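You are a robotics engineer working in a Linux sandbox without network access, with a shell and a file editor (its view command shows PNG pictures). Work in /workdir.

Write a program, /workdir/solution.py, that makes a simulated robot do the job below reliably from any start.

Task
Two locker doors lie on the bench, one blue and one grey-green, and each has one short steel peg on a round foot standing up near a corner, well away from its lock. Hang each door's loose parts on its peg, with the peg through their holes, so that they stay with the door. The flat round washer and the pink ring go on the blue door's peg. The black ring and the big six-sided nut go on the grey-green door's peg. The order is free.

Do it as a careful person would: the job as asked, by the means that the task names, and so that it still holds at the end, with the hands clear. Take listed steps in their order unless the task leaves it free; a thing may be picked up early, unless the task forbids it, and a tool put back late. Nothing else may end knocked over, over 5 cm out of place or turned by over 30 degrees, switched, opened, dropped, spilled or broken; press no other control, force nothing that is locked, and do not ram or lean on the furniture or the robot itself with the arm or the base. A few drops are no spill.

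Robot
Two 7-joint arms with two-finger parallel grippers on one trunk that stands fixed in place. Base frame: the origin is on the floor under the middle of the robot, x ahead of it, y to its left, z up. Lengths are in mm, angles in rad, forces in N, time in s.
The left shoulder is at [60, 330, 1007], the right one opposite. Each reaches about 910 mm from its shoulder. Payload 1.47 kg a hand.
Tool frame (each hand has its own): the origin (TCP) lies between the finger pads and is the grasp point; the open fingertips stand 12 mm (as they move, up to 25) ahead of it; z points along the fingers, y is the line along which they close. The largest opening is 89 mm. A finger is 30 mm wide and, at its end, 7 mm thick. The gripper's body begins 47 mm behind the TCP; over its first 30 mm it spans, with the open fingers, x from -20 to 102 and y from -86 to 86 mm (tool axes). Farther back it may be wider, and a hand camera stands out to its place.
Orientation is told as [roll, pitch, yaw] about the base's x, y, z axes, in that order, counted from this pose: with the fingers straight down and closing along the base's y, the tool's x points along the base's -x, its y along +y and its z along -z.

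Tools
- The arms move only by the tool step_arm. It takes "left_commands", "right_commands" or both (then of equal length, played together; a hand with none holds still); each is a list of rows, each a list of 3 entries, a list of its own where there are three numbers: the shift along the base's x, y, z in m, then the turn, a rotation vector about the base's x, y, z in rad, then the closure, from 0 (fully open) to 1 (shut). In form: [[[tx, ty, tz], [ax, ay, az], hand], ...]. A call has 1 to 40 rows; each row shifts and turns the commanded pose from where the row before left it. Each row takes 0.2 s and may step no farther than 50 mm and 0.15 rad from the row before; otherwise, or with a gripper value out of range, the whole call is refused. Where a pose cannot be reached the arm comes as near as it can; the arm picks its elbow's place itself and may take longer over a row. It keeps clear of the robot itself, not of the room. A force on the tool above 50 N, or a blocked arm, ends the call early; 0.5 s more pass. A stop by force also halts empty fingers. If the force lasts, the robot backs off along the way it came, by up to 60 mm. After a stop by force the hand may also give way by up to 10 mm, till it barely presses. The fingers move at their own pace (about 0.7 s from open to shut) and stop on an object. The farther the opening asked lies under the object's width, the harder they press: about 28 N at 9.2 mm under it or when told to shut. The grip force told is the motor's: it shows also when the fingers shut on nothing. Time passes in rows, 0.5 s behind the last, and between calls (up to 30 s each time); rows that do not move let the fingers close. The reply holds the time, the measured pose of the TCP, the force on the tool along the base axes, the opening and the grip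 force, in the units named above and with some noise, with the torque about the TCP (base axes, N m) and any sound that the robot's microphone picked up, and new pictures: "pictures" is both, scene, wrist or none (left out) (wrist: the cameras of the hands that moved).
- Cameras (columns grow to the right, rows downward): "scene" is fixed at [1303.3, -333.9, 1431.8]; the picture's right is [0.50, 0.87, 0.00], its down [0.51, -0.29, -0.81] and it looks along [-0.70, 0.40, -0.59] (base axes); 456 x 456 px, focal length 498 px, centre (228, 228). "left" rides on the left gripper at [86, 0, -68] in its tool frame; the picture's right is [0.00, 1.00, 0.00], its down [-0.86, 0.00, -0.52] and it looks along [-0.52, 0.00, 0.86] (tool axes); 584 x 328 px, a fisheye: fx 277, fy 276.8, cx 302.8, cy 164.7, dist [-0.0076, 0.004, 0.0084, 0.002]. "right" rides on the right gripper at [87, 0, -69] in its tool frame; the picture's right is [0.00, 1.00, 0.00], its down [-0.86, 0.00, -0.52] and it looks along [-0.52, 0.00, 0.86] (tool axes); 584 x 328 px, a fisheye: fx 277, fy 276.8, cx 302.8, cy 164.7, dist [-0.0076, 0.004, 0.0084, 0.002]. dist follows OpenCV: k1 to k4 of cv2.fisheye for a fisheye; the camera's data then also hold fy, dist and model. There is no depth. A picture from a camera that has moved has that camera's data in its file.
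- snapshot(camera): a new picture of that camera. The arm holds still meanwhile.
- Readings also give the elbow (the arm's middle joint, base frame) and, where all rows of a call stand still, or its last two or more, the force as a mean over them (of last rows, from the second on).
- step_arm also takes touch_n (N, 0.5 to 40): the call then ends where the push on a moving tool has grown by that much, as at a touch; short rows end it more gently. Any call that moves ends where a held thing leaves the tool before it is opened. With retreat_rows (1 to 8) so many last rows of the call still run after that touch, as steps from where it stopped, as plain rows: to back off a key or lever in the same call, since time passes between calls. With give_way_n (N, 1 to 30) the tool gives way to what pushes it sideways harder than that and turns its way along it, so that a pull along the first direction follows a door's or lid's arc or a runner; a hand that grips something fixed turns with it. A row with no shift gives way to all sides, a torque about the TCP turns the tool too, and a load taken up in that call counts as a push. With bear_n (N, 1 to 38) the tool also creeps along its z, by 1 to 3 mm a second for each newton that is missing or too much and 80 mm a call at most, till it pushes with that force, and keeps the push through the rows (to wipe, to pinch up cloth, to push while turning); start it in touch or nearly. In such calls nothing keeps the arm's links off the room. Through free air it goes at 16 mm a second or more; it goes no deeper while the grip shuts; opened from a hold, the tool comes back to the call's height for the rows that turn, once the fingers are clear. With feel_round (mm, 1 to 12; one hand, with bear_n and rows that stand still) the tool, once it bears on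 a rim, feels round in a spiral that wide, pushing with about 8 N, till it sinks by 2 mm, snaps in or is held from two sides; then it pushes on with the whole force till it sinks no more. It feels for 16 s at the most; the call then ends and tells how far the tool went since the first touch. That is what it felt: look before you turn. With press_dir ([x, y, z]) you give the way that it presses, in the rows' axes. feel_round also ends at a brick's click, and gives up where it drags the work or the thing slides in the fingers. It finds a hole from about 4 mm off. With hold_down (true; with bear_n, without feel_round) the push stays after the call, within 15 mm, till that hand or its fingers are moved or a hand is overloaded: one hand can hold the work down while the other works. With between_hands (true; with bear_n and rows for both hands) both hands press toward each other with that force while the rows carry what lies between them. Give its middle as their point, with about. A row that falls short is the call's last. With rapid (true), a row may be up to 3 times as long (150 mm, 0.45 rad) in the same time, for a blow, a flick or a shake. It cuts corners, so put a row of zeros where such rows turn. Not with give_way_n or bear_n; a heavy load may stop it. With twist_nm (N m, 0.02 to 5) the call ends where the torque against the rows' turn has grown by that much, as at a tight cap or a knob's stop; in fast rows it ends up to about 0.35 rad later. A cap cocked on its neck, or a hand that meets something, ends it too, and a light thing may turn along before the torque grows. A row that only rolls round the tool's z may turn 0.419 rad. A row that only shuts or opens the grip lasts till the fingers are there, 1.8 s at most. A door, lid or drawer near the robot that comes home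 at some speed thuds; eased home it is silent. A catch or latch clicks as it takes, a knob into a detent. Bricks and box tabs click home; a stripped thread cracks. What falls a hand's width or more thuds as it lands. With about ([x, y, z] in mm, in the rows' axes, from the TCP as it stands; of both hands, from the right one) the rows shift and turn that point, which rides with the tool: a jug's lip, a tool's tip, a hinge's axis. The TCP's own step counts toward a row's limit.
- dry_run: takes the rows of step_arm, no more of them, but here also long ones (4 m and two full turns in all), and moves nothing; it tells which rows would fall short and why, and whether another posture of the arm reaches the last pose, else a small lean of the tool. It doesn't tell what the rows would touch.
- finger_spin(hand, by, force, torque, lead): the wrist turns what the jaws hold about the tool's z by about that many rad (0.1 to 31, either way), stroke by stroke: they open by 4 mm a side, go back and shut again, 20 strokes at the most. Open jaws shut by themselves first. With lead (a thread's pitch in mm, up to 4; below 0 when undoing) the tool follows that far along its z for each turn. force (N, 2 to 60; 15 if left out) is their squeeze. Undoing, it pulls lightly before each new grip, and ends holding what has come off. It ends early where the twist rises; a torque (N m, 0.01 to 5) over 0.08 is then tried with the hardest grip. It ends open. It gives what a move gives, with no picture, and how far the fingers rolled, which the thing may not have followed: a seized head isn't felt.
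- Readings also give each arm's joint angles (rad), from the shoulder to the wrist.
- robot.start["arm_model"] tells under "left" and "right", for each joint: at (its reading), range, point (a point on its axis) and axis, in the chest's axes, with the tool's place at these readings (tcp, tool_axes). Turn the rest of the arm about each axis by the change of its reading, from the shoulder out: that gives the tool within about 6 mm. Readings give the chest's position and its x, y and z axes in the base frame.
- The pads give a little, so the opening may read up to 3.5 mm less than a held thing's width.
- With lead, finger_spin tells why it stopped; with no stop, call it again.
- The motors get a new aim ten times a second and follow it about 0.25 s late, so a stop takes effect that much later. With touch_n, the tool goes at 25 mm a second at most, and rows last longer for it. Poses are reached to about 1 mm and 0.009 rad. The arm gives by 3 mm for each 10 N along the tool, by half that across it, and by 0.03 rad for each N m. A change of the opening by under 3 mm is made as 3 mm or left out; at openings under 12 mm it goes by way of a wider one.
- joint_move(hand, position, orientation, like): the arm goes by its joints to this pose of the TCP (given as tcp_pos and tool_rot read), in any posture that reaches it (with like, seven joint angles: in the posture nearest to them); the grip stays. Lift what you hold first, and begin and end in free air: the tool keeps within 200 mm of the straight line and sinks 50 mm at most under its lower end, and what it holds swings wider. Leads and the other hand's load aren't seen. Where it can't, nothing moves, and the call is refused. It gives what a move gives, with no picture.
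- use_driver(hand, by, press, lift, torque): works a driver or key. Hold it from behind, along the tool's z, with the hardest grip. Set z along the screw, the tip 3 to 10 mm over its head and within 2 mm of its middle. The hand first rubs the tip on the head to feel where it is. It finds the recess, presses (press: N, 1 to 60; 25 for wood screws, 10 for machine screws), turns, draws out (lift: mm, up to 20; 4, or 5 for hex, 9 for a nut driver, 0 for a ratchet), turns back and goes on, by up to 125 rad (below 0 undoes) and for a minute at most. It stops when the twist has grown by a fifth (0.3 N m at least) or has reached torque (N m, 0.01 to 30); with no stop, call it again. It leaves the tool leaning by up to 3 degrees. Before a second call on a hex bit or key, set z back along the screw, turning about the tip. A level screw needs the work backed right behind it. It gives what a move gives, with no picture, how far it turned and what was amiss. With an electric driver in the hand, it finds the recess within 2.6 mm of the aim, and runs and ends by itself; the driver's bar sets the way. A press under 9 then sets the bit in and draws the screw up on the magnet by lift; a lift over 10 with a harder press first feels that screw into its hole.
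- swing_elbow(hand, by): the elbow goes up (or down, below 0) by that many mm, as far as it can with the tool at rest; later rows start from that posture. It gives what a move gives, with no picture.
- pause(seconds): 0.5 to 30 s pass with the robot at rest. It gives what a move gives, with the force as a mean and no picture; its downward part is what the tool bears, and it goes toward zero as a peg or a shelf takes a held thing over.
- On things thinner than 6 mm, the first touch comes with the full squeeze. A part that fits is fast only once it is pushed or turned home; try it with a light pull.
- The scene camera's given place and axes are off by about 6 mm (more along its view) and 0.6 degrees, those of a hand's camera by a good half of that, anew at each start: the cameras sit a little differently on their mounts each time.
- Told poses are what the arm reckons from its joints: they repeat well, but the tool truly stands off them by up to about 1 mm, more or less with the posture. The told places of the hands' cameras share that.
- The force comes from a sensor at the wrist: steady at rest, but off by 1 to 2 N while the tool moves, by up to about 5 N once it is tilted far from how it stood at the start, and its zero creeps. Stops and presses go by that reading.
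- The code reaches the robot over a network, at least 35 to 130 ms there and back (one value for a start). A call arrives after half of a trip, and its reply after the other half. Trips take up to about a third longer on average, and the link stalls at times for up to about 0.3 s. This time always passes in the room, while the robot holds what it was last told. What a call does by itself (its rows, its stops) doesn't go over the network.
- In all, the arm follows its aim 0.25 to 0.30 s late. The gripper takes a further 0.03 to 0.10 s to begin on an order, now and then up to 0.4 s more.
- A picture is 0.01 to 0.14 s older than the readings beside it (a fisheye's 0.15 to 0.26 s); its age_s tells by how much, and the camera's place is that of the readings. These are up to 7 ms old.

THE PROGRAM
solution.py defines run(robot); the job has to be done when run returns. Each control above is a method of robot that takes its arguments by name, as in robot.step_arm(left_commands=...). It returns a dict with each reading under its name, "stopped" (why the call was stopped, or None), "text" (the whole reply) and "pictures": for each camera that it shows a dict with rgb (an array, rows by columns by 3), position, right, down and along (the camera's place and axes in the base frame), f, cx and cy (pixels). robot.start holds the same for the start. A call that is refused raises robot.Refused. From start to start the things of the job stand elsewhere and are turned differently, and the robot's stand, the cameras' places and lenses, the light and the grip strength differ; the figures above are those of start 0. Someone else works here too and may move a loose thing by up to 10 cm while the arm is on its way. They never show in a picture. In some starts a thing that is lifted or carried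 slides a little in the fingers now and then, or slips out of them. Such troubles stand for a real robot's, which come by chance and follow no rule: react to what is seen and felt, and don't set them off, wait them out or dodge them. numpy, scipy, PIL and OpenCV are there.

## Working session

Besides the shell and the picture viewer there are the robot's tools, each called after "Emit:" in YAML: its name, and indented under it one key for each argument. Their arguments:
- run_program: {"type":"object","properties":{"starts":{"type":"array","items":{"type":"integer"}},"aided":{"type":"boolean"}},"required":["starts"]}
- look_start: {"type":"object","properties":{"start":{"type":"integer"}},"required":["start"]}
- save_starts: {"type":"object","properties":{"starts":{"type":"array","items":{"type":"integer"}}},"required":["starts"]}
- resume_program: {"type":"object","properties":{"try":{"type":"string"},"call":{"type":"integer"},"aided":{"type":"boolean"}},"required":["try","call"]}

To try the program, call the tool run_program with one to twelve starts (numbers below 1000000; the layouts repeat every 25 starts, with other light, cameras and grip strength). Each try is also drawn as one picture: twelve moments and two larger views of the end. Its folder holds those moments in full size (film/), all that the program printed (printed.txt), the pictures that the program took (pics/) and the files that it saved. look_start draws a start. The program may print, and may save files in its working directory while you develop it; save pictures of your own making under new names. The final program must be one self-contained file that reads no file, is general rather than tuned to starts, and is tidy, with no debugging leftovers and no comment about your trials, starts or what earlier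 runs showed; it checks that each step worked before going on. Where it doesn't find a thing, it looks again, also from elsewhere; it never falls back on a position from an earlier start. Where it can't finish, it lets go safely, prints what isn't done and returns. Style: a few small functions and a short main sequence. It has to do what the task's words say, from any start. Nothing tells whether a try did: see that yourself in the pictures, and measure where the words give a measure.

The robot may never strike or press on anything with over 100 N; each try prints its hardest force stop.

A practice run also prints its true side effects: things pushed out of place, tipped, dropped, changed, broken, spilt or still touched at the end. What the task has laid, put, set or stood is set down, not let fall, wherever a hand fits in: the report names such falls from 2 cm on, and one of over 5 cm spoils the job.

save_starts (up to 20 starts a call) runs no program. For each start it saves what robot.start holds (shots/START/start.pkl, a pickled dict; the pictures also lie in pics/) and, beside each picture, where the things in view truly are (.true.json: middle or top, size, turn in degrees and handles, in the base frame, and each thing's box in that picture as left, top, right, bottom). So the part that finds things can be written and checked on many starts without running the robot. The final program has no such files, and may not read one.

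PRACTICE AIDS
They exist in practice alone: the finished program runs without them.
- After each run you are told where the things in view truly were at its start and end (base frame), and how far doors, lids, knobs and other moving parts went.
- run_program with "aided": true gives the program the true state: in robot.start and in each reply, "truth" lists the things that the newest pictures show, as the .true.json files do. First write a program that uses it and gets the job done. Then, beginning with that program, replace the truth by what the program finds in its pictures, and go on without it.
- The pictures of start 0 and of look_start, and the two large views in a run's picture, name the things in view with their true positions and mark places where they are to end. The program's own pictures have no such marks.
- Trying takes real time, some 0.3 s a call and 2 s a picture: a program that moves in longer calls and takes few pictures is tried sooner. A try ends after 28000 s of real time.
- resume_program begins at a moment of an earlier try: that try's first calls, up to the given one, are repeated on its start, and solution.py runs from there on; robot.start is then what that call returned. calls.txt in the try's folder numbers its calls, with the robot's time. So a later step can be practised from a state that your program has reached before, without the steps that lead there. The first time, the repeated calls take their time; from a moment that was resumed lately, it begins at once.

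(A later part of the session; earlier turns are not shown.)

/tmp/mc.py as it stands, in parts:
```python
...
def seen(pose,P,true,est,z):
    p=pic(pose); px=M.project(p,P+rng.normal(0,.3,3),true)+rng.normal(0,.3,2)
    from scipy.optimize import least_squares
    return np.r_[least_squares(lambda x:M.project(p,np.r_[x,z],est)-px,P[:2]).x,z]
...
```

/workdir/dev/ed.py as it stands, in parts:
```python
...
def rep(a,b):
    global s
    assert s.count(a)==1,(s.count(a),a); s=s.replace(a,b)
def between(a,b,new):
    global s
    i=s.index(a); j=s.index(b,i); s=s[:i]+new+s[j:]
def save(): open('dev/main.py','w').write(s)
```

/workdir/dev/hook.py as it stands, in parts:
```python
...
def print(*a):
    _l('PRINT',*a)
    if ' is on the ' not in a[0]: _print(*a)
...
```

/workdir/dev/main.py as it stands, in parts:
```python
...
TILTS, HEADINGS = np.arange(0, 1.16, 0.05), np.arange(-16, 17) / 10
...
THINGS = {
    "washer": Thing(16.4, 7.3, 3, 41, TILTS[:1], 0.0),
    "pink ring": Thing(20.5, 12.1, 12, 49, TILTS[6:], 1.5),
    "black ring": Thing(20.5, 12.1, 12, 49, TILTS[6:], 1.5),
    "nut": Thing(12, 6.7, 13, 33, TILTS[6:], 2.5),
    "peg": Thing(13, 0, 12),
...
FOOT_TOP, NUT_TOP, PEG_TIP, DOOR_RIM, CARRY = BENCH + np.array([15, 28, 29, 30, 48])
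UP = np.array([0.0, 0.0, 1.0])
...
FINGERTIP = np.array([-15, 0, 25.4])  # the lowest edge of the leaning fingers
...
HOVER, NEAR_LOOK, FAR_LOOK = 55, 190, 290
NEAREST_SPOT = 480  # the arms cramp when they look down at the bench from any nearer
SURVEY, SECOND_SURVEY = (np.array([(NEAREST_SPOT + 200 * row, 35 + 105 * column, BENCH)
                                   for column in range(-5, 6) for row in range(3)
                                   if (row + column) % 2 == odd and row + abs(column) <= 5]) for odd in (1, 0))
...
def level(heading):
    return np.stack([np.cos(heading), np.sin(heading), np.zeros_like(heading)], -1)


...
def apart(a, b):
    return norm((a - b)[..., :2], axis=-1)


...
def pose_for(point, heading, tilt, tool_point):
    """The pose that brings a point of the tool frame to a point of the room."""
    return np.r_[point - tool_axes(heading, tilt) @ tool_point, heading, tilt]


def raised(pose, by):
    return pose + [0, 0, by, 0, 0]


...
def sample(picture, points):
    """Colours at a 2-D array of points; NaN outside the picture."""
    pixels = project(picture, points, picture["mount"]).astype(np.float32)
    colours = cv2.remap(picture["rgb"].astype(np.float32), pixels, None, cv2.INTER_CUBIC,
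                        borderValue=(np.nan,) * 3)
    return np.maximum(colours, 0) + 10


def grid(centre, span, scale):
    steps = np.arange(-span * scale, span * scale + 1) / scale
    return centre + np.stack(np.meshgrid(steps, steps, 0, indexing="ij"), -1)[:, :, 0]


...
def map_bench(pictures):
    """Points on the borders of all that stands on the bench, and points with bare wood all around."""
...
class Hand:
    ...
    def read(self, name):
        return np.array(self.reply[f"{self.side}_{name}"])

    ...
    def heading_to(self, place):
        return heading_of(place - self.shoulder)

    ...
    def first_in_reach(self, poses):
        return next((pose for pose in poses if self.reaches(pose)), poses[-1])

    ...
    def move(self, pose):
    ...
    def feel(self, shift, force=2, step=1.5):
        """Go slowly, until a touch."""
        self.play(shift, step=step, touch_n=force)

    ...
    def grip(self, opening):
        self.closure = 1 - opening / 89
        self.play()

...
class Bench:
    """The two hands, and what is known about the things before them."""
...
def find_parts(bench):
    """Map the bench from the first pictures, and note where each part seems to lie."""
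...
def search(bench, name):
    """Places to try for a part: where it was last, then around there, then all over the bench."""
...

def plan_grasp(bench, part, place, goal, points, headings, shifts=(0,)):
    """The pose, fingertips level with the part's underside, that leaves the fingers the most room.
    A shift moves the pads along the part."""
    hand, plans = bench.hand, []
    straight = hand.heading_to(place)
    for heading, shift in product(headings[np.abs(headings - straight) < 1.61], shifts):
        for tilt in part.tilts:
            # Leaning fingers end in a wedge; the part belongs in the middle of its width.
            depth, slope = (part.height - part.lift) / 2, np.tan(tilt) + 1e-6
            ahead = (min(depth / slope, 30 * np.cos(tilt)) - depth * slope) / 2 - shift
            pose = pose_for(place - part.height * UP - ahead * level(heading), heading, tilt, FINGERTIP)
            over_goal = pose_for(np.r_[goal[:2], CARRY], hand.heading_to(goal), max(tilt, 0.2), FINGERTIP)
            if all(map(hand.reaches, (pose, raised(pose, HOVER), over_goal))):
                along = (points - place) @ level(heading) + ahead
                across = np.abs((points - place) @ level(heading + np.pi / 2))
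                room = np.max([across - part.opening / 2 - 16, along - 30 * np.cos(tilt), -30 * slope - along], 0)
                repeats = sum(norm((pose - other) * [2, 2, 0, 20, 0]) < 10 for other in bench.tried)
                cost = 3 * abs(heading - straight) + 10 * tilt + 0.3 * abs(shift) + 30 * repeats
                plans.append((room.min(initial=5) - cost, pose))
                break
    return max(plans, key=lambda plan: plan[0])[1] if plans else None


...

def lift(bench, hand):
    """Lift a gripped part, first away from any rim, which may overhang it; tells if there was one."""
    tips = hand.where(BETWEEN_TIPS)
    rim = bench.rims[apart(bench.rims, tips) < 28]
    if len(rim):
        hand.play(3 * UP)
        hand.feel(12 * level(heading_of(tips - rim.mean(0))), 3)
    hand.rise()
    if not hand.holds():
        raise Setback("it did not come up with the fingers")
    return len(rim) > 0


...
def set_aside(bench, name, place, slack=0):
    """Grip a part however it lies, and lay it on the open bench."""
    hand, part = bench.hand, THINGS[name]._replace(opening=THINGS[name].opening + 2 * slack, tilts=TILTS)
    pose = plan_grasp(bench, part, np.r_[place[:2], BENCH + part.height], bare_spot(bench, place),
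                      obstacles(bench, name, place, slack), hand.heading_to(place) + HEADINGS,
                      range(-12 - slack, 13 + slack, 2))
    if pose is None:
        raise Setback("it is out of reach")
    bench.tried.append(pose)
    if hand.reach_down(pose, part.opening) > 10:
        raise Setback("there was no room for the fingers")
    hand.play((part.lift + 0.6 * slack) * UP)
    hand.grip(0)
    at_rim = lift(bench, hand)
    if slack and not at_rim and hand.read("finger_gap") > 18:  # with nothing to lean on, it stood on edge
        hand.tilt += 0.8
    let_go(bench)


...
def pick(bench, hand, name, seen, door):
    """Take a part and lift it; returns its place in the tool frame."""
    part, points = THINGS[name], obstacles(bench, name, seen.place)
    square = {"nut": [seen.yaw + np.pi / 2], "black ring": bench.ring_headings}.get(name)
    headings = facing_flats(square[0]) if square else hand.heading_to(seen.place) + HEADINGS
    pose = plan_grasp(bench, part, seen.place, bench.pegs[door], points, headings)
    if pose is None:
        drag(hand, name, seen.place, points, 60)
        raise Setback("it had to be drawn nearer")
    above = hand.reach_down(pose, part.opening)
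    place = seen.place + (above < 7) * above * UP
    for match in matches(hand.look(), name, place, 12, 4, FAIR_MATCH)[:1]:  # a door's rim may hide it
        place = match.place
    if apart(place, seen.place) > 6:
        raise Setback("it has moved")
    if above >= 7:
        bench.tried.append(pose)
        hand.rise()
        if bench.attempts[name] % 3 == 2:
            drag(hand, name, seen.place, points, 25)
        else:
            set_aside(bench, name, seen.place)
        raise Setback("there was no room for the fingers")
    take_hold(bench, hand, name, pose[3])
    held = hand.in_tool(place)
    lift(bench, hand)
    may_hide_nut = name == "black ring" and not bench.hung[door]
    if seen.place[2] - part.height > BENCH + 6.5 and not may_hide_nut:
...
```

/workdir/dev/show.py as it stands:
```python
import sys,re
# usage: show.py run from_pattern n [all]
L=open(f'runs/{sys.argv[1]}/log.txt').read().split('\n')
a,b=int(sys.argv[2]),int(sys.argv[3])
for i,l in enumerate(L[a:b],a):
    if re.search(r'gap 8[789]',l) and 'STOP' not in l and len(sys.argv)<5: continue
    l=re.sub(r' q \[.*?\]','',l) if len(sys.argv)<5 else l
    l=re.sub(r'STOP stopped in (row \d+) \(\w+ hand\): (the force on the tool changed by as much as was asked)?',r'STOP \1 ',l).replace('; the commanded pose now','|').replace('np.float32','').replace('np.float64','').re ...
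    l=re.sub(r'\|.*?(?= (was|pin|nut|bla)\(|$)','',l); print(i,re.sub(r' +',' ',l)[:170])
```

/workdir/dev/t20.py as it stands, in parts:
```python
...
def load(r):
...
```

```bash
cd /workdir && n=$(grep -n "PICK nut" runs/026_start116/log.txt | head -1 | cut -d: -f1); python3 dev/show.py 026_start116 $((n-2)) $((n+165)) | grep -v "LET_GO\|PRINT" | cut -c1-150
```

```text
225 INSPECT -> [770.29 -225.27 794.08]
226 PICK nut grey-green
227 PLAN_GRASP [770.29 -225.27 794.08] [607.2 -374.33 795.37]
228 PLAN_GRASP -> [769.47 -225.05 809.78 -0.26 0.3]
230  271.4 r tcp [769.1 -224.7 864.8] rot [0.0 0.3 2.88] gap 32.7 F [0.1 -0.3 0.0] 
231  279.5 r tcp [769.1 -224.4 808.3] rot [0.0 0.3 2.88] gap 32.7 F [0.3 -0.4 0.5] STOP row 38 
232  280.9 r tcp [769.1 -224.4 808.3] rot [0.0 0.3 2.88] gap 32.7 F [0.1 -0.3 0.0] PIC45 
233  282.1 r tcp [769.4 -224.3 810.2] rot [0.0 0.3 2.88] gap 32.7 F [0.4 -0.2 -0.3] 
234  283.1 r tcp [769.4 -224.3 810.1] rot [0.0 0.3 2.88] gap 24.1 F [0.5 -0.1 -0.3] 
235 LIFT
236  283.9 r tcp [769.2 -224.4 812.2] rot [0.0 0.3 2.88] gap 24.1 F [0.3 0.0 -0.6] 
237  287.0 r tcp [769.1 -224.7 860.0] rot [0.0 0.3 2.88] gap 24.1 F [0.3 0.0 -0.9] 
238  287.8 r tcp [769.9 -224.0 858.0] rot [0.0 0.3 2.88] gap 24.1 F [0.4 -0.3 -0.8] 
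239 LIFT -> False
240 PICK -> [-3.73 0.65 16.63]
241 HANG nut [-3.73 0.65 16.63] grey-green
242  289.6 r tcp [625.6 -318.0 857.8] rot [-0.0 0.3 3.0] gap 0.0 F [0.2 -0.2 -0.4] STOP row 5 the held thing left the tool; the commanded pose is now 
243 HANG SETBACK stopped in row 5 (right hand): the held thing left the tool
246  290.8 r tcp [625.6 -318.1 858.3] rot [-0.0 0.3 2.99] gap 0.0 F [0.3 -0.1 -0.2] 
247  291.7 r tcp [625.6 -318.1 858.3] rot [-0.0 0.3 2.99] gap 0.0 F [0.3 0.1 -0.3] 
249  293.1 r tcp [625.6 -318.4 989.5] rot [-0.0 0.3 2.99] gap 0.0 F [0.5 0.1 -0.3] 
250  295.5 r tcp [450.7 -519.4 1019.9] rot [0.0 0.0 3.14] gap 0.0 F [0.3 -0.4 -0.3] 
251 INSPECT nut [626.71 -318.23 793.0]
256  see 46 nut FAILED around [626.71 -318.23 793.0] 
257 INSPECT SETBACK the nut is not where it was expected
264 LIKELY_PLACES nut [793.0 813.0 833.0]
265 LIKELY_PLACES -> [[640.0 -279.0 793.0]]
266 INSPECT nut [639.71 -278.98 793.0]
271  see 51 nut 0.86 [640.21 -279.48 793.0] d [0.5 -0.5 0.0] 
272  see 52 nut 0.89 [639.96 -279.23 793.0] d [0.25 -0.25 0.0] 
273  see 51 nut 0.86 [639.94 -279.36 792.4] d [0.0 0.0 0.0] 
274  see 52 nut 0.89 [639.69 -279.61 792.4] d [-0.25 -0.25 0.0] 
275 INSPECT -> [639.94 -279.47 792.9]
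276 PICK nut grey-green
277 PLAN_GRASP [639.94 -279.47 792.9] [607.2 -374.33 795.37]
278 PLAN_GRASP -> [639.14 -279.18 808.6 -0.35 0.3]
280  322.7 r tcp [638.9 -280.0 863.4] rot [-0.0 0.3 2.79] gap 32.7 F [0.3 -0.3 -0.5] 
281  328.9 r tcp [638.5 -278.5 822.2] rot [-0.0 0.3 2.79] gap 32.3 F [1.1 1.2 -0.7] STOP row 28 
282  330.3 r tcp [638.7 -278.6 822.4] rot [-0.0 0.3 2.79] gap 32.3 F [-0.7 2.0 -0.1] PIC53 
283  331.8 r tcp [638.5 -279.3 858.6] rot [-0.0 0.3 2.79] gap 32.7 F [0.4 0.0 -0.6] 
284 SET_ASIDE nut [639.94 -279.47 792.9]
285 BARE_SPOT [639.94 -279.47 792.9]
286 BARE_SPOT -> [565.33 -249.0 828.0]
287 PLAN_GRASP [639.94 -279.47 793.0] [565.33 -249.0 828.0]
288 PLAN_GRASP -> [635.71 -272.68 805.4 -1.01 0.0]
289  333.8 r tcp [636.5 -273.2 861.4] rot [0.0 -0.0 2.13] gap 32.7 F [0.8 -0.1 -0.5] 
290  334.7 r tcp [636.1 -273.1 860.8] rot [0.0 -0.0 2.13] gap 32.7 F [0.5 -0.2 -0.5] 
291  342.7 r tcp [635.7 -273.8 804.9] rot [0.0 -0.0 2.13] gap 32.7 F [0.7 0.1 0.0] STOP row 37 
292  343.5 r tcp [635.7 -273.6 807.2] rot [0.0 -0.0 2.13] gap 32.7 F [0.3 0.0 -0.5] 
293  344.6 r tcp [635.7 -273.6 807.2] rot [0.0 -0.0 2.13] gap 27.1 F [0.6 0.0 -0.6] 
294 LIFT
295  345.4 r tcp [635.8 -273.5 809.1] rot [0.0 -0.0 2.13] gap 27.1 F [0.4 0.2 -0.7] 
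296  348.5 r tcp [635.7 -272.7 856.7] rot [0.0 -0.0 2.13] gap 27.1 F [0.6 0.0 -1.0] 
297  349.3 r tcp [635.8 -274.5 854.8] rot [0.0 -0.0 2.13] gap 27.1 F [0.3 -0.1 -0.7] 
298 LIFT -> False
300  350.6 r tcp [635.7 -274.4 854.9] rot [0.0 -0.0 2.13] gap 27.1 F [0.3 -0.3 -0.8] 
301  351.4 r tcp [635.7 -274.4 854.9] rot [0.0 -0.0 2.13] gap 27.1 F [0.2 -0.2 -0.9] 
302 BARE_SPOT [635.7 -274.4 854.9]
303 BARE_SPOT -> [565.33 -249.0 828.0]
304  353.8 r tcp [580.1 -246.0 853.5] rot [0.0 0.0 -2.98] gap 27.1 F [0.2 0.0 -0.9] 
305  361.0 r tcp [580.0 -245.6 806.9] rot [0.0 0.0 -2.99] gap 27.1 F [0.5 -0.1 -0.3] STOP row 33 
306  362.1 r tcp [580.0 -245.6 806.9] rot [0.0 0.0 -2.99] gap 37.3 F [0.4 -0.2 -0.4] 
307  363.5 r tcp [579.4 -246.0 855.5] rot [0.0 0.0 -2.99] gap 37.3 F [0.2 -0.2 -0.6] 
309 SET_ASIDE -> None
310 PICK SETBACK there was no room for the fingers
313  364.8 r tcp [579.4 -246.0 855.1] rot [0.0 0.0 -2.99] gap 37.3 F [0.2 -0.3 -0.6] 
314  365.6 r tcp [579.5 -246.0 855.2] rot [0.0 0.0 -2.99] gap 37.3 F [0.3 -0.3 -0.5] 
316  367.0 r tcp [579.5 -246.1 990.5] rot [0.0 0.0 -2.99] gap 37.3 F [-0.1 -0.1 -0.8] 
317  370.9 r tcp [449.2 -520.6 1020.2] rot [0.0 0.01 -3.14] gap 37.3 F [0.7 0.0 -0.4] 
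318 INSPECT nut [574.56 -246.77 793.0]
323  see 54 nut 0.85 [587.81 -243.52 793.0] d [13.25 3.25 0.0] 
324  see 55 nut 0.87 [587.56 -243.52 793.0] d [13.0 3.25 0.0] 
325  see 54 nut 0.85 [587.67 -243.52 792.91] d [0.0 0.0 0.0] 
326  see 55 nut 0.87 [587.42 -243.52 792.91] d [-0.25 0.0 0.0] 
327 INSPECT -> [587.53 -243.52 792.82]
328 PICK nut grey-green
329 PLAN_GRASP [587.53 -243.52 792.82] [607.2 -374.33 795.37]
330 PLAN_GRASP -> [586.69 -243.37 808.52 -0.17 0.3]
332  381.3 r tcp [587.0 -243.5 863.3] rot [-0.01 0.3 2.97] gap 32.7 F [0.4 -0.1 -0.2] 
333  389.2 r tcp [587.4 -243.6 808.2] rot [-0.0 0.3 2.97] gap 32.7 F [0.1 -0.3 -0.5] STOP row 37 
334  390.7 r tcp [587.4 -243.5 808.2] rot [-0.01 0.3 2.97] gap 32.7 F [0.2 -0.3 -0.4] PIC56 
335  391.8 r tcp [587.4 -243.3 810.7] rot [-0.01 0.3 2.97] gap 32.7 F [0.5 -0.5 -0.5] 
336  392.8 r tcp [587.4 -243.4 810.8] rot [-0.01 0.3 2.97] gap 24.1 F [0.5 -0.5 -0.2] 
337 LIFT
338  393.6 r tcp [587.3 -243.6 812.9] rot [-0.01 0.3 2.97] gap 24.1 F [0.6 -0.3 -0.6] 
339  395.7 r tcp [586.8 -243.1 843.7] rot [-0.01 0.3 2.97] gap 0.0 F [0.3 -0.5 -0.7] STOP row 9 the held thing left the tool; the commanded pose is no
340  396.8 r tcp [586.6 -243.2 843.4] rot [-0.01 0.3 2.97] gap 9.9 F [0.4 -0.2 -0.6] 
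341  397.8 r tcp [587.5 -243.5 859.0] rot [-0.01 0.3 2.97] gap 9.9 F [0.3 -0.2 -0.6] 
342 LIFT SETBACK it did not come up with the fingers
343 PICK SETBACK it did not come up with the fingers
346  399.1 r tcp [587.6 -243.4 859.1] rot [-0.01 0.3 2.97] gap 9.9 F [0.3 -0.2 -0.7] 
347  399.9 r tcp [587.6 -243.4 859.1] rot [-0.01 0.3 2.97] gap 9.9 F [0.3 -0.2 -0.6] 
349  401.3 r tcp [587.1 -243.5 989.5] rot [-0.01 0.3 2.97] gap 9.9 F [0.2 0.2 -1.0] 
350  405.4 r tcp [449.7 -519.6 1019.3] rot [-0.0 0.0 3.14] gap 9.9 F [0.8 -0.1 -0.4] 
351 INSPECT nut [588.72 -243.45 793.0]
356  see 57 nut 0.84 [580.97 -244.7 793.0] d [-7.75 -1.25 0.0] 
357  see 58 nut 0.87 [580.97 -244.45 793.0] d [-7.75 -1.0 0.0] 
358  see 57 nut 0.84 [580.82 -244.6 792.47] d [0.0 0.0 0.0] 
359  see 58 nut 0.87 [580.82 -244.6 792.47] d [0.0 0.0 0.0] 
360 INSPECT -> [580.82 -244.6 792.47]
361 PICK nut grey-green
362 PLAN_GRASP [580.82 -244.6 792.47] [607.2 -374.33 795.37]
363 PLAN_GRASP -> [579.99 -244.45 808.17 -0.17 0.3]
365  415.9 r tcp [579.9 -245.1 862.4] rot [0.0 0.3 2.97] gap 32.7 F [0.4 -0.2 -0.6] 
366  423.6 r tcp [580.1 -244.6 808.1] rot [0.0 0.3 2.97] gap 32.7 F [0.6 -0.1 -0.2] STOP row 36 
367  425.1 r tcp [580.1 -244.7 808.1] rot [0.0 0.3 2.97] gap 32.7 F [0.5 0.0 -0.3] PIC59 
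368  426.2 r tcp [580.1 -244.7 810.5] rot [0.0 0.3 2.97] gap 32.7 F [0.4 0.2 -0.8] 
369  427.2 r tcp [580.3 -244.6 810.8] rot [0.0 0.3 2.97] gap 24.1 F [0.5 0.2 -0.7] 
370 LIFT
371  428.1 r tcp [580.1 -244.7 812.4] rot [0.0 0.3 2.97] gap 24.1 F [0.5 -0.1 -1.0] 
372  431.1 r tcp [580.9 -244.8 860.1] rot [0.0 0.3 2.97] gap 0.0 F [0.8 -0.2 -0.6] STOP row 12 the held thing left the tool; the commanded pose is now
373  432.2 r tcp [580.9 -244.8 860.1] rot [0.0 0.3 2.97] gap 9.9 F [0.8 -0.2 -0.6] 
374  433.0 r tcp [580.7 -244.7 858.8] rot [0.0 0.3 2.97] gap 9.9 F [0.7 -0.5 -0.6] 
375 LIFT SETBACK it did not come up with the fingers
376 PICK SETBACK it did not come up with the fingers
379  434.2 r tcp [580.2 -244.0 858.8] rot [0.0 0.3 2.97] gap 9.9 F [0.9 -0.3 -0.8] 
380  435.1 r tcp [580.2 -244.0 858.8] rot [0.0 0.3 2.97] gap 9.9 F [1.0 -0.4 -0.7] 
382  436.6 r tcp [579.8 -244.7 990.1] rot [0.0 0.31 2.97] gap 9.9 F [0.4 0.1 -0.6] 
383  439.2 r tcp [449.8 -519.8 1020.2] rot [0.0 -0.01 -3.14] gap 9.9 F [0.9 -0.1 -0.6] 
384 INSPECT nut [581.42 -244.21 793.0]
389  see 60 nut FAILED around [581.42 -244.21 793.0] 
390 INSPECT SETBACK the nut is not where it was expected
```

```bash
cd /workdir && cat > dev/slips.py <<'E'
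import re,glob,sys,collections
tot=collections.Counter(); sl=collections.Counter()
for f in sorted(glob.glob('runs/0*/log.txt')):
    if f[5:8]<sys.argv[1]: continue
    L=open(f).read().split('\n'); name=None; out=[]; state=None
    for l in L:
        m=re.match(r'(PICK|SET_ASIDE|LAY_FLAT) (washer|nut|pink ring|black ring)',l)
        if m: name=m[2]
        m=re.match(r'\s+([\d.]+) ([lr]) tcp (\[.*?\]) rot (\[.*?\]) gap ([\d.]+)',l)
        if l=='LIFT': 
            state=[name,t,g,'ok']
            if g>1.5: out.append(state)
        if m:
            t,g=float(m[1]),float(m[5]); z=eval(m[3])[2]
            if 'left the tool' in l and state and state[3]=='ok': state[3]=f'SLIP@{t-state[1]:.1f}s,z{z:.0f}'
    for s in out: tot[s[0]]+=1; sl[s[0]]+=s[3]!='ok'
    if any(s[3]!='ok' for s in out): print(f[5:-8],' '.join(s[0][0]+('' if s[3]=='ok' else ':'+s[3][5:]) for s in out))
print(tot,sl)
E
python3 dev/slips.py 018
```

```text
019_start27 w w:9.9s,z854 w:10.4s,z846 w w:2.7s,z828 w p:6.8s,z856 p:4.2s,z859 p n:4.4s,z858 n:5.6s,z858 n b b:8.7s,z857
020_start52 w p n:6.0s,z858 n b
020_start53 w:20.6s,z857 p n b
020_start69 w:8.8s,z852 w:1.0s,z810 w p n b
021_start12 w p:6.4s,z857 p n:9.2s,z859 n:11.8s,z854 n b
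021_start14 w:6.0s,z854 w:1.1s,z807 w p n b
021_start50 w p n b b b b b b b b b b b b:8.0s,z857 b b b b
024_start16 w:1.1s,z808 w p n b
024_start17 w:1.9s,z816 w p n b
024_start50 w:2.6s,z834 w p n:6.2s,z858 n b
025_start76 w p n b:7.1s,z857 b
025_start77 w p n:3.1s,z847 n b
025_start79 w:2.1s,z823 w p n b
025_start80 w:6.4s,z855 w p n b
025_start83 w p n:3.7s,z859 n b
025_start84 w:4.2s,z857 w p n b
026_start111 w:1.9s,z817 w p n:2.7s,z836 n b
026_start112 w:6.7s,z853 w w:6.4s,z854 w p n b
026_start115 w:2.8s,z836 w:3.0s,z842 w:6.5s,z853 w p n n b
026_start116 w p n:6.5s,z858 n n:2.9s,z844 n:3.9s,z860 b
026_start117 w:1.6s,z814 w p n b
026_start119 w:7.1s,z853 w w p n b
Counter({'nut': 74, 'washer': 71, 'black ring': 60, 'pink ring': 48}) Counter({'washer': 22, 'nut': 12, 'pink ring': 3, 'black ring': 3})
```

View /workdir/runs/026_start116/film.png

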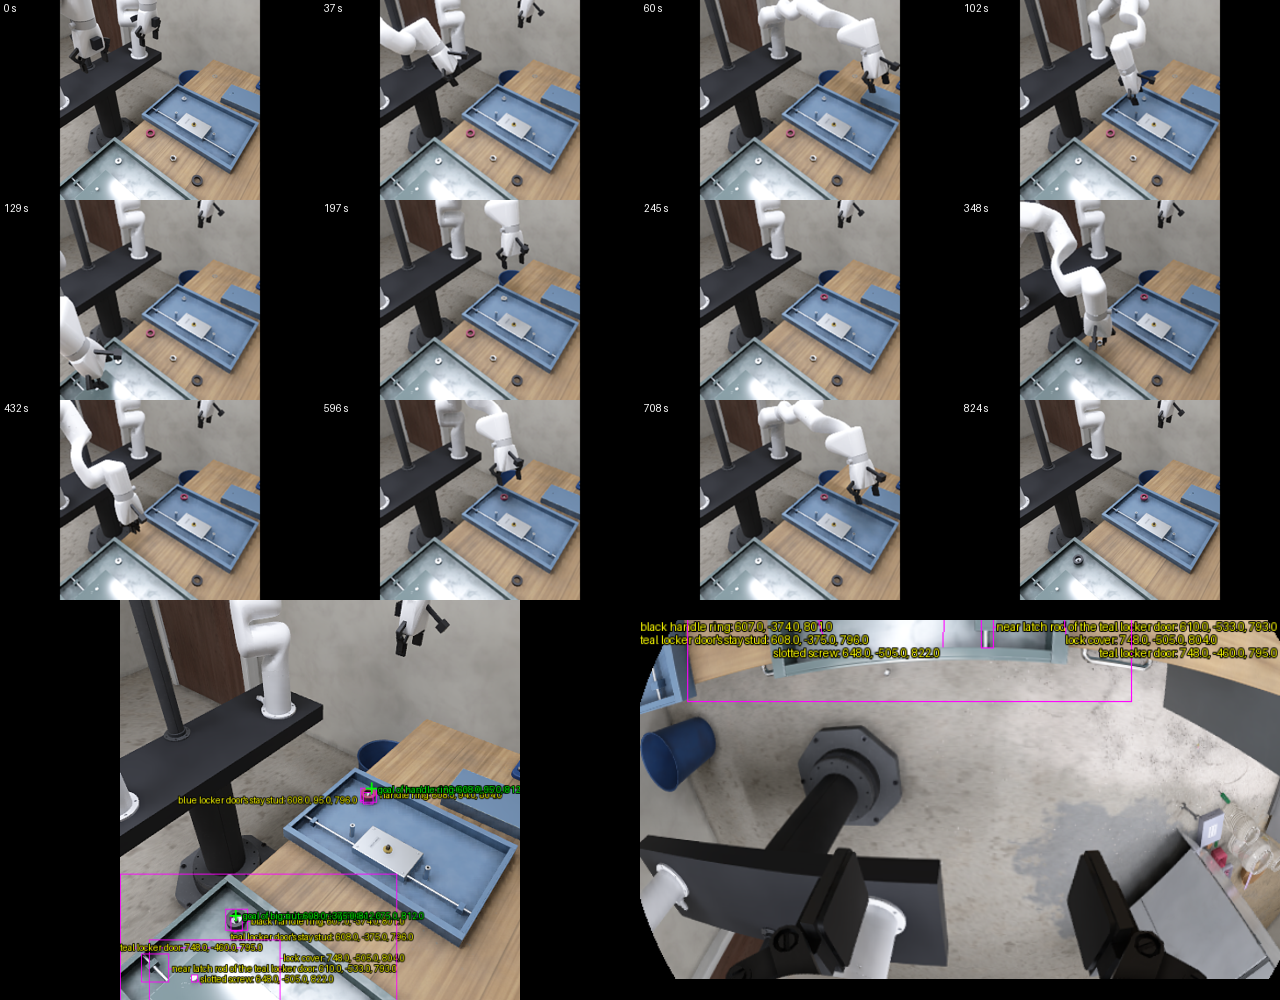

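```bash
cd /workdir && cat > dev/slide.py <<'E'
import re,glob,sys
for f in sorted(glob.glob('runs/0*/log.txt')):
    if not '016'<=f[5:8]<='024': continue
    L=open(f).read().split('\n'); name=None; seq=None; out=[]
    for l in L:
        m=re.match(r'(PICK) (washer|nut|pink ring|black ring)',l)
        if m: name=m[2]; seq=None
        if l=='LIFT' and seq is None: seq=[name[:3]]; out.append(seq)
        if l.startswith(('WORK_AR','LET_GO','PRESS_H')): seq=None
        m=re.match(r'\s+([\d.]+) ([lr]) tcp (\[.*?\]) rot (\[.*?\]) gap ([\d.]+)',l)
        if m and seq is not None:
            w=re.search(name[:3]+r'\((-?\d+),(-?\d+),(\d+) y(-?\d+) t(\d+)',l)
            if float(m[5])<1.5: seq.append('OUT'); seq=None; continue
            if 'STOP' in l: seq=None; continue
            if w: seq.append((round(eval(m[3])[2]-int(w[3])),int(w[5])))
    for s in out:
        v=[x for x in s[1:] if x!='OUT']
        if v and (max(a for a,b in v)-min(a for a,b in v)>2 or max(b for a,b in v)-min(b for a,b in v)>4): print(f[5:-8],s[0],' '.join(f'{x[0]}/{x[1]}' if x!='OUT' else x for x in s[1:]))
E
python3 dev/slide.py | cut -c1-150 | tail -30; cat dev/crop.py
```

```text
019_start27 bla 29/2 29/2 30/2 30/2 29/2 74/85 OUT
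019_start44 was 25/0 26/0 25/0 25/0 26/0 62/64 OUT
019_start44 nut 30/0 30/0 31/0 32/1 32/1 32/1 32/1 33/1
019_start44 bla 29/0 29/0 29/0 30/0 30/0 71/90 OUT
019_start55 pin 28/0 28/0 27/1 28/0 27/0 71/90 OUT
020_start52 nut 30/0 30/0 30/0 33/4 33/4 33/4 34/4 33/4
020_start56 pin 28/0 27/0 28/0 29/2 29/2 30/3 30/3 30/3
import sys,pickle; sys.path.insert(0,'dev')
import main as M, numpy as np, cv2
from PIL import Image
def tile(p,size=260,raw=False):
    fits=p.get('fits',[])
    name,around,m=fits[-1] if fits else (None,p['tcp']+p['axes']@[0,0,20],None)
    c=M.project(p,np.array(around),p['mount']); r=max(30,int(277*34/np.linalg.norm(p['position']-around)))
    k=size/(2*r); A=np.array([[k,0,size/2-k*c[0]],[0,k,size/2-k*c[1]]])
    im=cv2.warpAffine(np.ascontiguousarray(p['rgb']),A,(size,size),flags=cv2.INTER_CUBIC)
    im=(255*(im/255.)**.7).astype(np.uint8)
    if m and not raw:
        t=M.THINGS[name]; a=np.arange(12)*np.pi/6+m['yaw']
        for rr in (t.radius,t.hole):
            for q in M.project(p,m['place']+rr*M.level(a[::2] if name=='nut' else a),p['mount']): cv2.circle(im,tuple(np.int32(A@[*q,1])),1,(0,255,0),-1)
    cv2.putText(im,f"{p['n']} {name} {m['score']:.2f}" if m else f"{p['n']} {name} -",(3,12),0,.42,(255,255,0),1)
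    return im
if __name__=='__main__':
    T=[]
    for a in sys.argv[1:]:
        r,ns=a.split(':'); P=pickle.load(open(f'runs/{r}/log.pkl','rb'))
        T+=[tile(P[int(n)]) for n in ns.split(',')]
    w=min(6,len(T)); T+=[T[0]*0]*(-len(T)%w)
    Image.fromarray(np.vstack([np.hstack(T[i:i+w]) for i in range(0,len(T),w)])).save('/tmp/a.png')
```

```bash
cd /workdir && python3 - <<'E'
import pickle,cv2,numpy as np
P=pickle.load(open('runs/026_start103/log.pkl','rb'))
ims=[P[i]['rgb'][...,::-1] for i in (59,60,61,62)]
cv2.imwrite('/tmp/a.png',np.vstack([np.hstack(ims[:2]),np.hstack(ims[2:])]))
E
n=$(grep -n "^DRAG black" runs/026_start103/log.txt | head -1 | cut -d: -f1); sed -n "$((n+1)),$((n+10))p" runs/026_start103/log.txt | cut -c1-260;  n=$(grep -n "^DRAG black" runs/026_start103/log.txt | sed -n 2p | cut -d: -f1); sed -n "$((n+1)),$((n+8))p" runs/026_start103/log.txt | cut -c1-200
```

```text
   418.5 r tcp [944.3, -205.1, 860.9] rot [-0.0, 1.11, -3.01] gap 88.7 F [0.3, -1.0, 0.1] q [0.2, 1.6, -0.5, 0.3, 0.8, 0.1, -0.3]   
   420.5 r tcp [945.4, -208.8, 858.6] rot [0.01, 1.12, -3.01] gap 88.7 F [0.2, -0.8, 0.2] q [0.2, 1.6, -0.3, 0.4, 0.6, 0.1, -0.3]   
   422.3 r tcp [945.3, -209.1, 989.9] rot [-0.0, 1.12, -3.01] gap 88.7 F [0.2, -0.7, 0.1] q [0.3, 1.2, -0.3, 0.7, 0.6, 0.1, -0.3]   
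   425.6 r tcp [449.8, -519.7, 1019.9] rot [0.0, 0.0, -3.14] gap 88.7 F [0.6, -0.5, 0.3] q [0.6, -0.3, -1.0, 2.0, -0.2, 1.3, -0.2]   
   430.2 r tcp [948.5, -211.7, 868.9] rot [0.0, 1.15, -3.0] gap 88.7 F [0.5, -1.1, 0.2] q [0.1, 1.6, -0.0, 0.4, 0.0, 0.0, 0.0]   
   431.3 r tcp [946.5, -211.2, 858.5] rot [0.0, 1.15, -3.0] gap 88.7 F [0.3, -0.8, 0.3] q [0.1, 1.6, -0.0, 0.4, 0.0, 0.0, 0.0]   
   432.9 r tcp [946.5, -211.1, 858.5] rot [0.0, 1.15, -3.0] gap 0.0 F [0.6, -1.0, 0.5] q [0.1, 1.6, -0.0, 0.4, 0.0, 0.0, 0.0]   
   434.5 r tcp [946.3, -212.1, 857.0] rot [0.0, 1.15, -3.0] gap 0.0 F [0.7, -0.9, 0.2] q [0.1, 1.6, -0.0, 0.4, 0.0, 0.0, 0.0]   
   439.4 r tcp [891.9, -235.6, 855.7] rot [0.0, 1.15, -3.0] gap 0.0 F [0.7, -0.9, 0.4] q [0.1, 1.1, 0.0, 1.2, -0.0, -0.4, -0.0]   
DRAG -> None
   475.8 r tcp [944.6, -207.0, 861.9] rot [-0.0, 1.11, -3.02] gap 88.7 F [0.6, -1.2, 0.2] q [0.2, 1.6, -0.5, 0.3, 0.8, 0.1, -0.3]   
   477.7 r tcp [945.4, -209.1, 859.0] rot [0.01, 1.12, -3.01] gap 88.7 F [0.8, -0.2, 0.3] q [0.2, 1.6, -0.3, 0.4, 0.5, 0.1, -0.2]   
   479.3 r tcp [945.6, -209.1, 989.5] rot [-0.0, 1.12, -3.01] gap 88.7 F [0.6, -0.9, 0.6] q [0.3, 1.2, -0.3, 0.7, 0.6, 0.2, -0.3]   
   484.2 r tcp [449.6, -520.3, 1019.8] rot [0.0, 0.0, 3.14] gap 88.7 F [0.7, -0.8, 0.5] q [0.6, -0.3, -1.0, 2.0, -0.2, 1.3, -0.2]   
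   488.0 r tcp [947.9, -211.8, 867.1] rot [-0.0, 1.15, -3.01] gap 88.7 F [0.4, -0.6, 0.4] q [0.1, 1.5, -0.0, 0.4, 0.0, 0.0, 0.0]   
   488.8 r tcp [946.9, -211.3, 864.3] rot [-0.0, 1.15, -3.01] gap 88.7 F [0.5, -0.6, 0.5] q [0.1, 1.6, -0.0, 0.3, 0.0, 0.1, 0.0]   
DRAG SETBACK the right hand fell short of its goal
PICK SETBACK the right hand fell short of its goal
```

View /tmp/a.png

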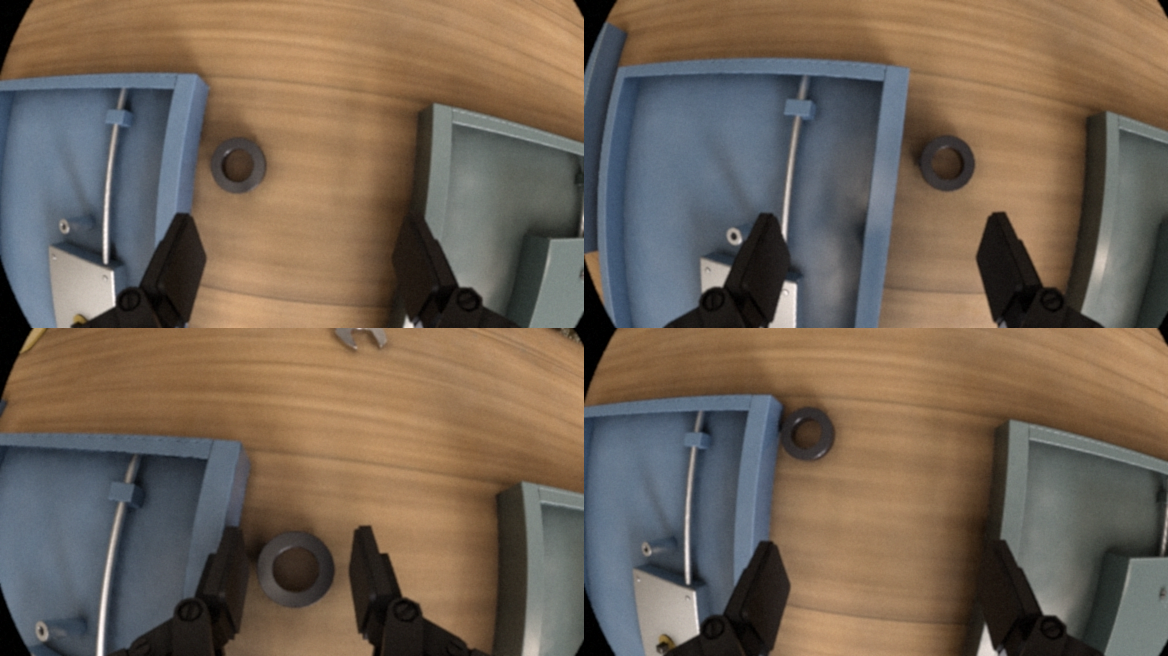

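```bash
cd /workdir && cat > dev/maps.py <<'E'
import sys,pickle; sys.path.insert(0,'dev')
import main as M, numpy as np, cv2, re
T=[]
for r in sys.argv[1:]:
    P=pickle.load(open(f'runs/{r}/log.pkl','rb'))
    pics=P[:len(M.SURVEY)]
    rims,bare=M.map_bench(pics)
    pts=M.grid(np.r_[M.SURVEY.mean(0)[:2],M.BENCH],720,0.5)
    best=np.full(pts.shape[:2],1e9); im=np.zeros(pts.shape)
    for p in pics:
        c=M.sample(p,pts); d=M.apart(pts,p['position']); d[np.isnan(c[...,0])|(c.sum(-1)<70)]=1e9
        k=d<best; im[k]=c[k]; best[k]=d[k]
    im=np.uint8(np.clip(im,0,255))
    ij=((bare-pts[0,0])[:,:2]/2).round().astype(int); im[ij[:,0],ij[:,1],1]=200
    for x in range(400,1001,100): 
        i=int((x-pts[0,0,0])/2); im[i,::6]=255; cv2.putText(im,str(x),(2,i),0,.4,(255,255,0),1)
    T.append(im[200:600]); print(r,'min bare x',bare[:,0].min(), np.percentile(bare[:,0],1))
w=2; T+=[T[0]*0]*(-len(T)%w)
cv2.imwrite('/tmp/a.png',np.vstack([np.hstack(T[i:i+w]) for i in range(0,len(T),w)])[...,::-1])
E
python3 dev/maps.py 026_start116 026_start103 026_start100 026_start115
```

```text
026_start116 min bare x 335.33333333333337 551.3333333333334
026_start103 min bare x 545.3333333333334 547.3333333333334
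026_start100 min bare x 625.3333333333334 627.3333333333334
026_start115 min bare x 547.3333333333334 549.3333333333334
```

View /tmp/a.png

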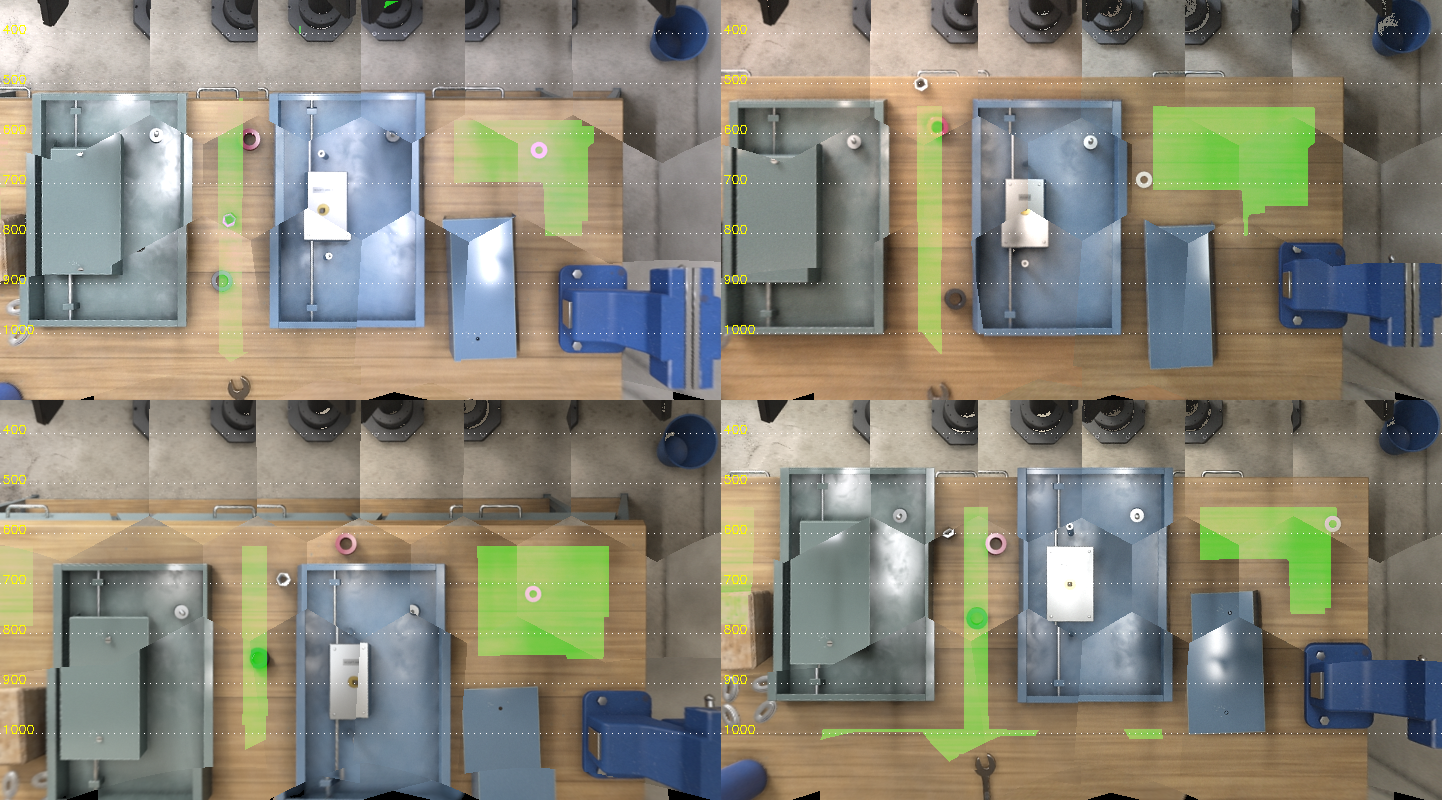

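```bash
cd /workdir && cp dev/main.py dev/main_v6.py && python3 - <<'E'
import sys; sys.path.insert(0,'dev'); import ed
ed.between('def plan_grasp(','def lift(bench, hand):','''def plan_grasp(bench, part, place, goal, points, headings, shares=(0,), slack=0):
    """The pose, fingertips level with the part's underside, that leaves the fingers the most room.
    A share from -1 to 1 shifts the pads along the part, as far as they still cover its middle."""
    hand, plans = bench.hand, []
    straight = hand.heading_to(place)
    for heading, share in product(headings[np.abs(headings - straight) < 1.61], shares):
        for tilt in part.tilts:
            # Leaning fingers end in a wedge; the part belongs in the middle of its width.
            depth, slope, length = (part.height - part.lift) / 2, np.tan(tilt) + 1e-6, 30 * np.cos(tilt)
            before, behind = min(depth / slope, length), depth * slope
            shift = share * (max((before + behind) / 2 - 3, 0) + slack)
            ahead = (before - behind) / 2 - shift
            pose = pose_for(place - part.height * UP - ahead * level(heading), heading, tilt, FINGERTIP)
            over_goal = pose_for(np.r_[goal[:2], CARRY], hand.heading_to(goal), max(tilt, 0.2), FINGERTIP)
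            if all(map(hand.reaches, (pose, raised(pose, HOVER), over_goal))):
                along = (points - place) @ level(heading) + ahead
                across = np.abs((points - place) @ level(heading + np.pi / 2))
                room = np.max([across - part.opening / 2 - 16, along - length, -30 * slope - along], 0)
                repeats = sum(norm((pose - other) * [2, 2, 0, 20, 0]) < 10 for other in bench.tried)
                cost = 3 * abs(heading - straight) + 10 * tilt + 0.3 * abs(shift) + 30 * repeats
                plans.append((room.min(initial=5) - cost, pose))
                break
    return max(plans, key=lambda plan: plan[0])[1] if plans else None


def drag(bench, name, place, points, distance):
    """Hook the shut fingertips into a part's hole and draw it nearer, to where there is room."""
    hand, goals = bench.hand, place + distance * level(np.arange(16) * np.pi / 8)
    goal = max(goals, key=lambda g: apart(points, g).min(initial=45) - 0.2 * apart(g, hand.shoulder)
               - max(bench.front + 50 - g[0], 0))
    hover, heading = place + (HOVER - THINGS[name].height) * UP, hand.heading_to(place)
    hand.move(hand.first_in_reach([pose_for(hover, heading, tilt, FINGERTIP) for tilt in TILTS[12:]]))
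    hand.grip(0)
    hand.feel(-(HOVER + 5) * UP)
    hand.feel(goal - place - 1.5 * UP, 7, step=3)


def bare_spot(bench, near):
    """A point at carrying height over open bench near a place, in easy reach and far from the edge."""
    spots = bench.bare
    flaws = [bench.front + 150 - spots[:, 0], 2 * (apart(spots, bench.hand.shoulder) - UPRIGHT_REACH),
             *(2 * (80 - apart(spots, at)) for at in bench.places.values())]
    cost = apart(spots, near) + 10 * np.maximum(flaws, 0).sum(0)
    return np.r_[spots[cost.argmin(), :2], CARRY]


''')
ed.rep('''hand.heading_to(place) + HEADINGS,
                      range(-12 - slack, 13 + slack, 2))''','''hand.heading_to(place) + HEADINGS,
                      np.linspace(-1, 1, 13 + slack), slack)''')
ed.rep('drag(hand, name, seen.place, points, 60)','drag(bench, name, seen.place, points, 60)')
ed.rep('''        if bench.attempts[name] % 3 == 2:
            drag(hand, name, seen.place, points, 25)''','''        far = pose[4] > 0.6  # a poor grip might push the part out of reach
        if far != (bench.attempts[name] % 3 == 2):
            drag(bench, name, seen.place, points, 40 if far else 25)''')
ed.rep('''NEAREST_SPOT = 480  # the arms cramp when they look down at the bench from any nearer
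''','''NEAREST_SPOT = 480  # the arms cramp when they look down at the bench from any nearer
UPRIGHT_REACH = 700  # how far from its shoulder a hand gets with the fingers straight down
''')
ed.save()
E
grep -n "^def lift" -B3 -A3 dev/main.py; cat dev/ed.py
cat > /tmp/t.py <<'E'
import sys,pickle,re; sys.path.insert(0,'dev')
import main as M, numpy as np
class R: start={}
for r in sys.argv[1:]:
    P=pickle.load(open(f'runs/{r}/log.pkl','rb')); L=open(f'runs/{r}/log.txt').read()
    b=M.Bench(R); pegs=[np.array(eval(x)) for x in re.findall(r'CALIBRATE -> (\[.*\])',L)]
    b.pegs=dict(zip(M.JOBS,pegs)); b.first_pictures=P[:len(M.SURVEY)]; M.find_parts(b)
    out=[]
    for side,near in ((0,pegs[0]),(0,b.places['washer']),(0,b.places['pink ring']),(1,pegs[1]),(1,b.places['nut']),(1,b.places['black ring'])):
        b.hands.sort(key=lambda h:h.side!=('left','right')[side]); out.append(M.bare_spot(b,near)[:2].astype(int).tolist())
    print(r,int(b.front),out)
E
python3 /tmp/t.py 026_start116 026_start103 026_start100 026_start115 025_start18 026_start107
```

```text
577-    return np.r_[spots[cost.argmin(), :2], CARRY]
578-
579-
580:def lift(bench, hand):
581-    """Lift a gripped part, first away from any rim, which may overhang it; tells if there was one."""
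582-    tips = hand.where(BETWEEN_TIPS)
583-    rim = bench.rims[apart(bench.rims, tips) < 28]
s=open('dev/main.py').read()
def rep(a,b):
    global s
    assert s.count(a)==1,(s.count(a),a); s=s.replace(a,b)
def between(a,b,new):
    global s
    i=s.index(a); j=s.index(b,i); s=s[:i]+new+s[j:]
def save(): open('dev/main.py','w').write(s)
026_start116 516 [[667, 223], [713, 405], [667, 223], [667, -249], [689, -225], [691, -243]]
026_start103 529 [[681, 241], [705, 241], [681, 241], [681, -293], [681, -285], [755, -251]]
026_start100 662 [[757, 271], [759, 311], [757, 271], [747, -201], [747, -199], [747, -199]]
026_start115 469 [[621, 273], [637, 483], [623, 273], [675, -199], [675, -199], [687, -191]]
025_start18 630 [[757, 269], [759, 299], [757, 269], [739, -193], [739, -193], [739, -193]]
026_start107 528 [[679, 227], [679, 397], [703, 227], [675, -665], [717, -245], [717, -245]]
```

```bash
cd /workdir && cat dev/main.py dev/hook.py > solution.py && python3 -c "import solution"
```

```text
(no output)
```

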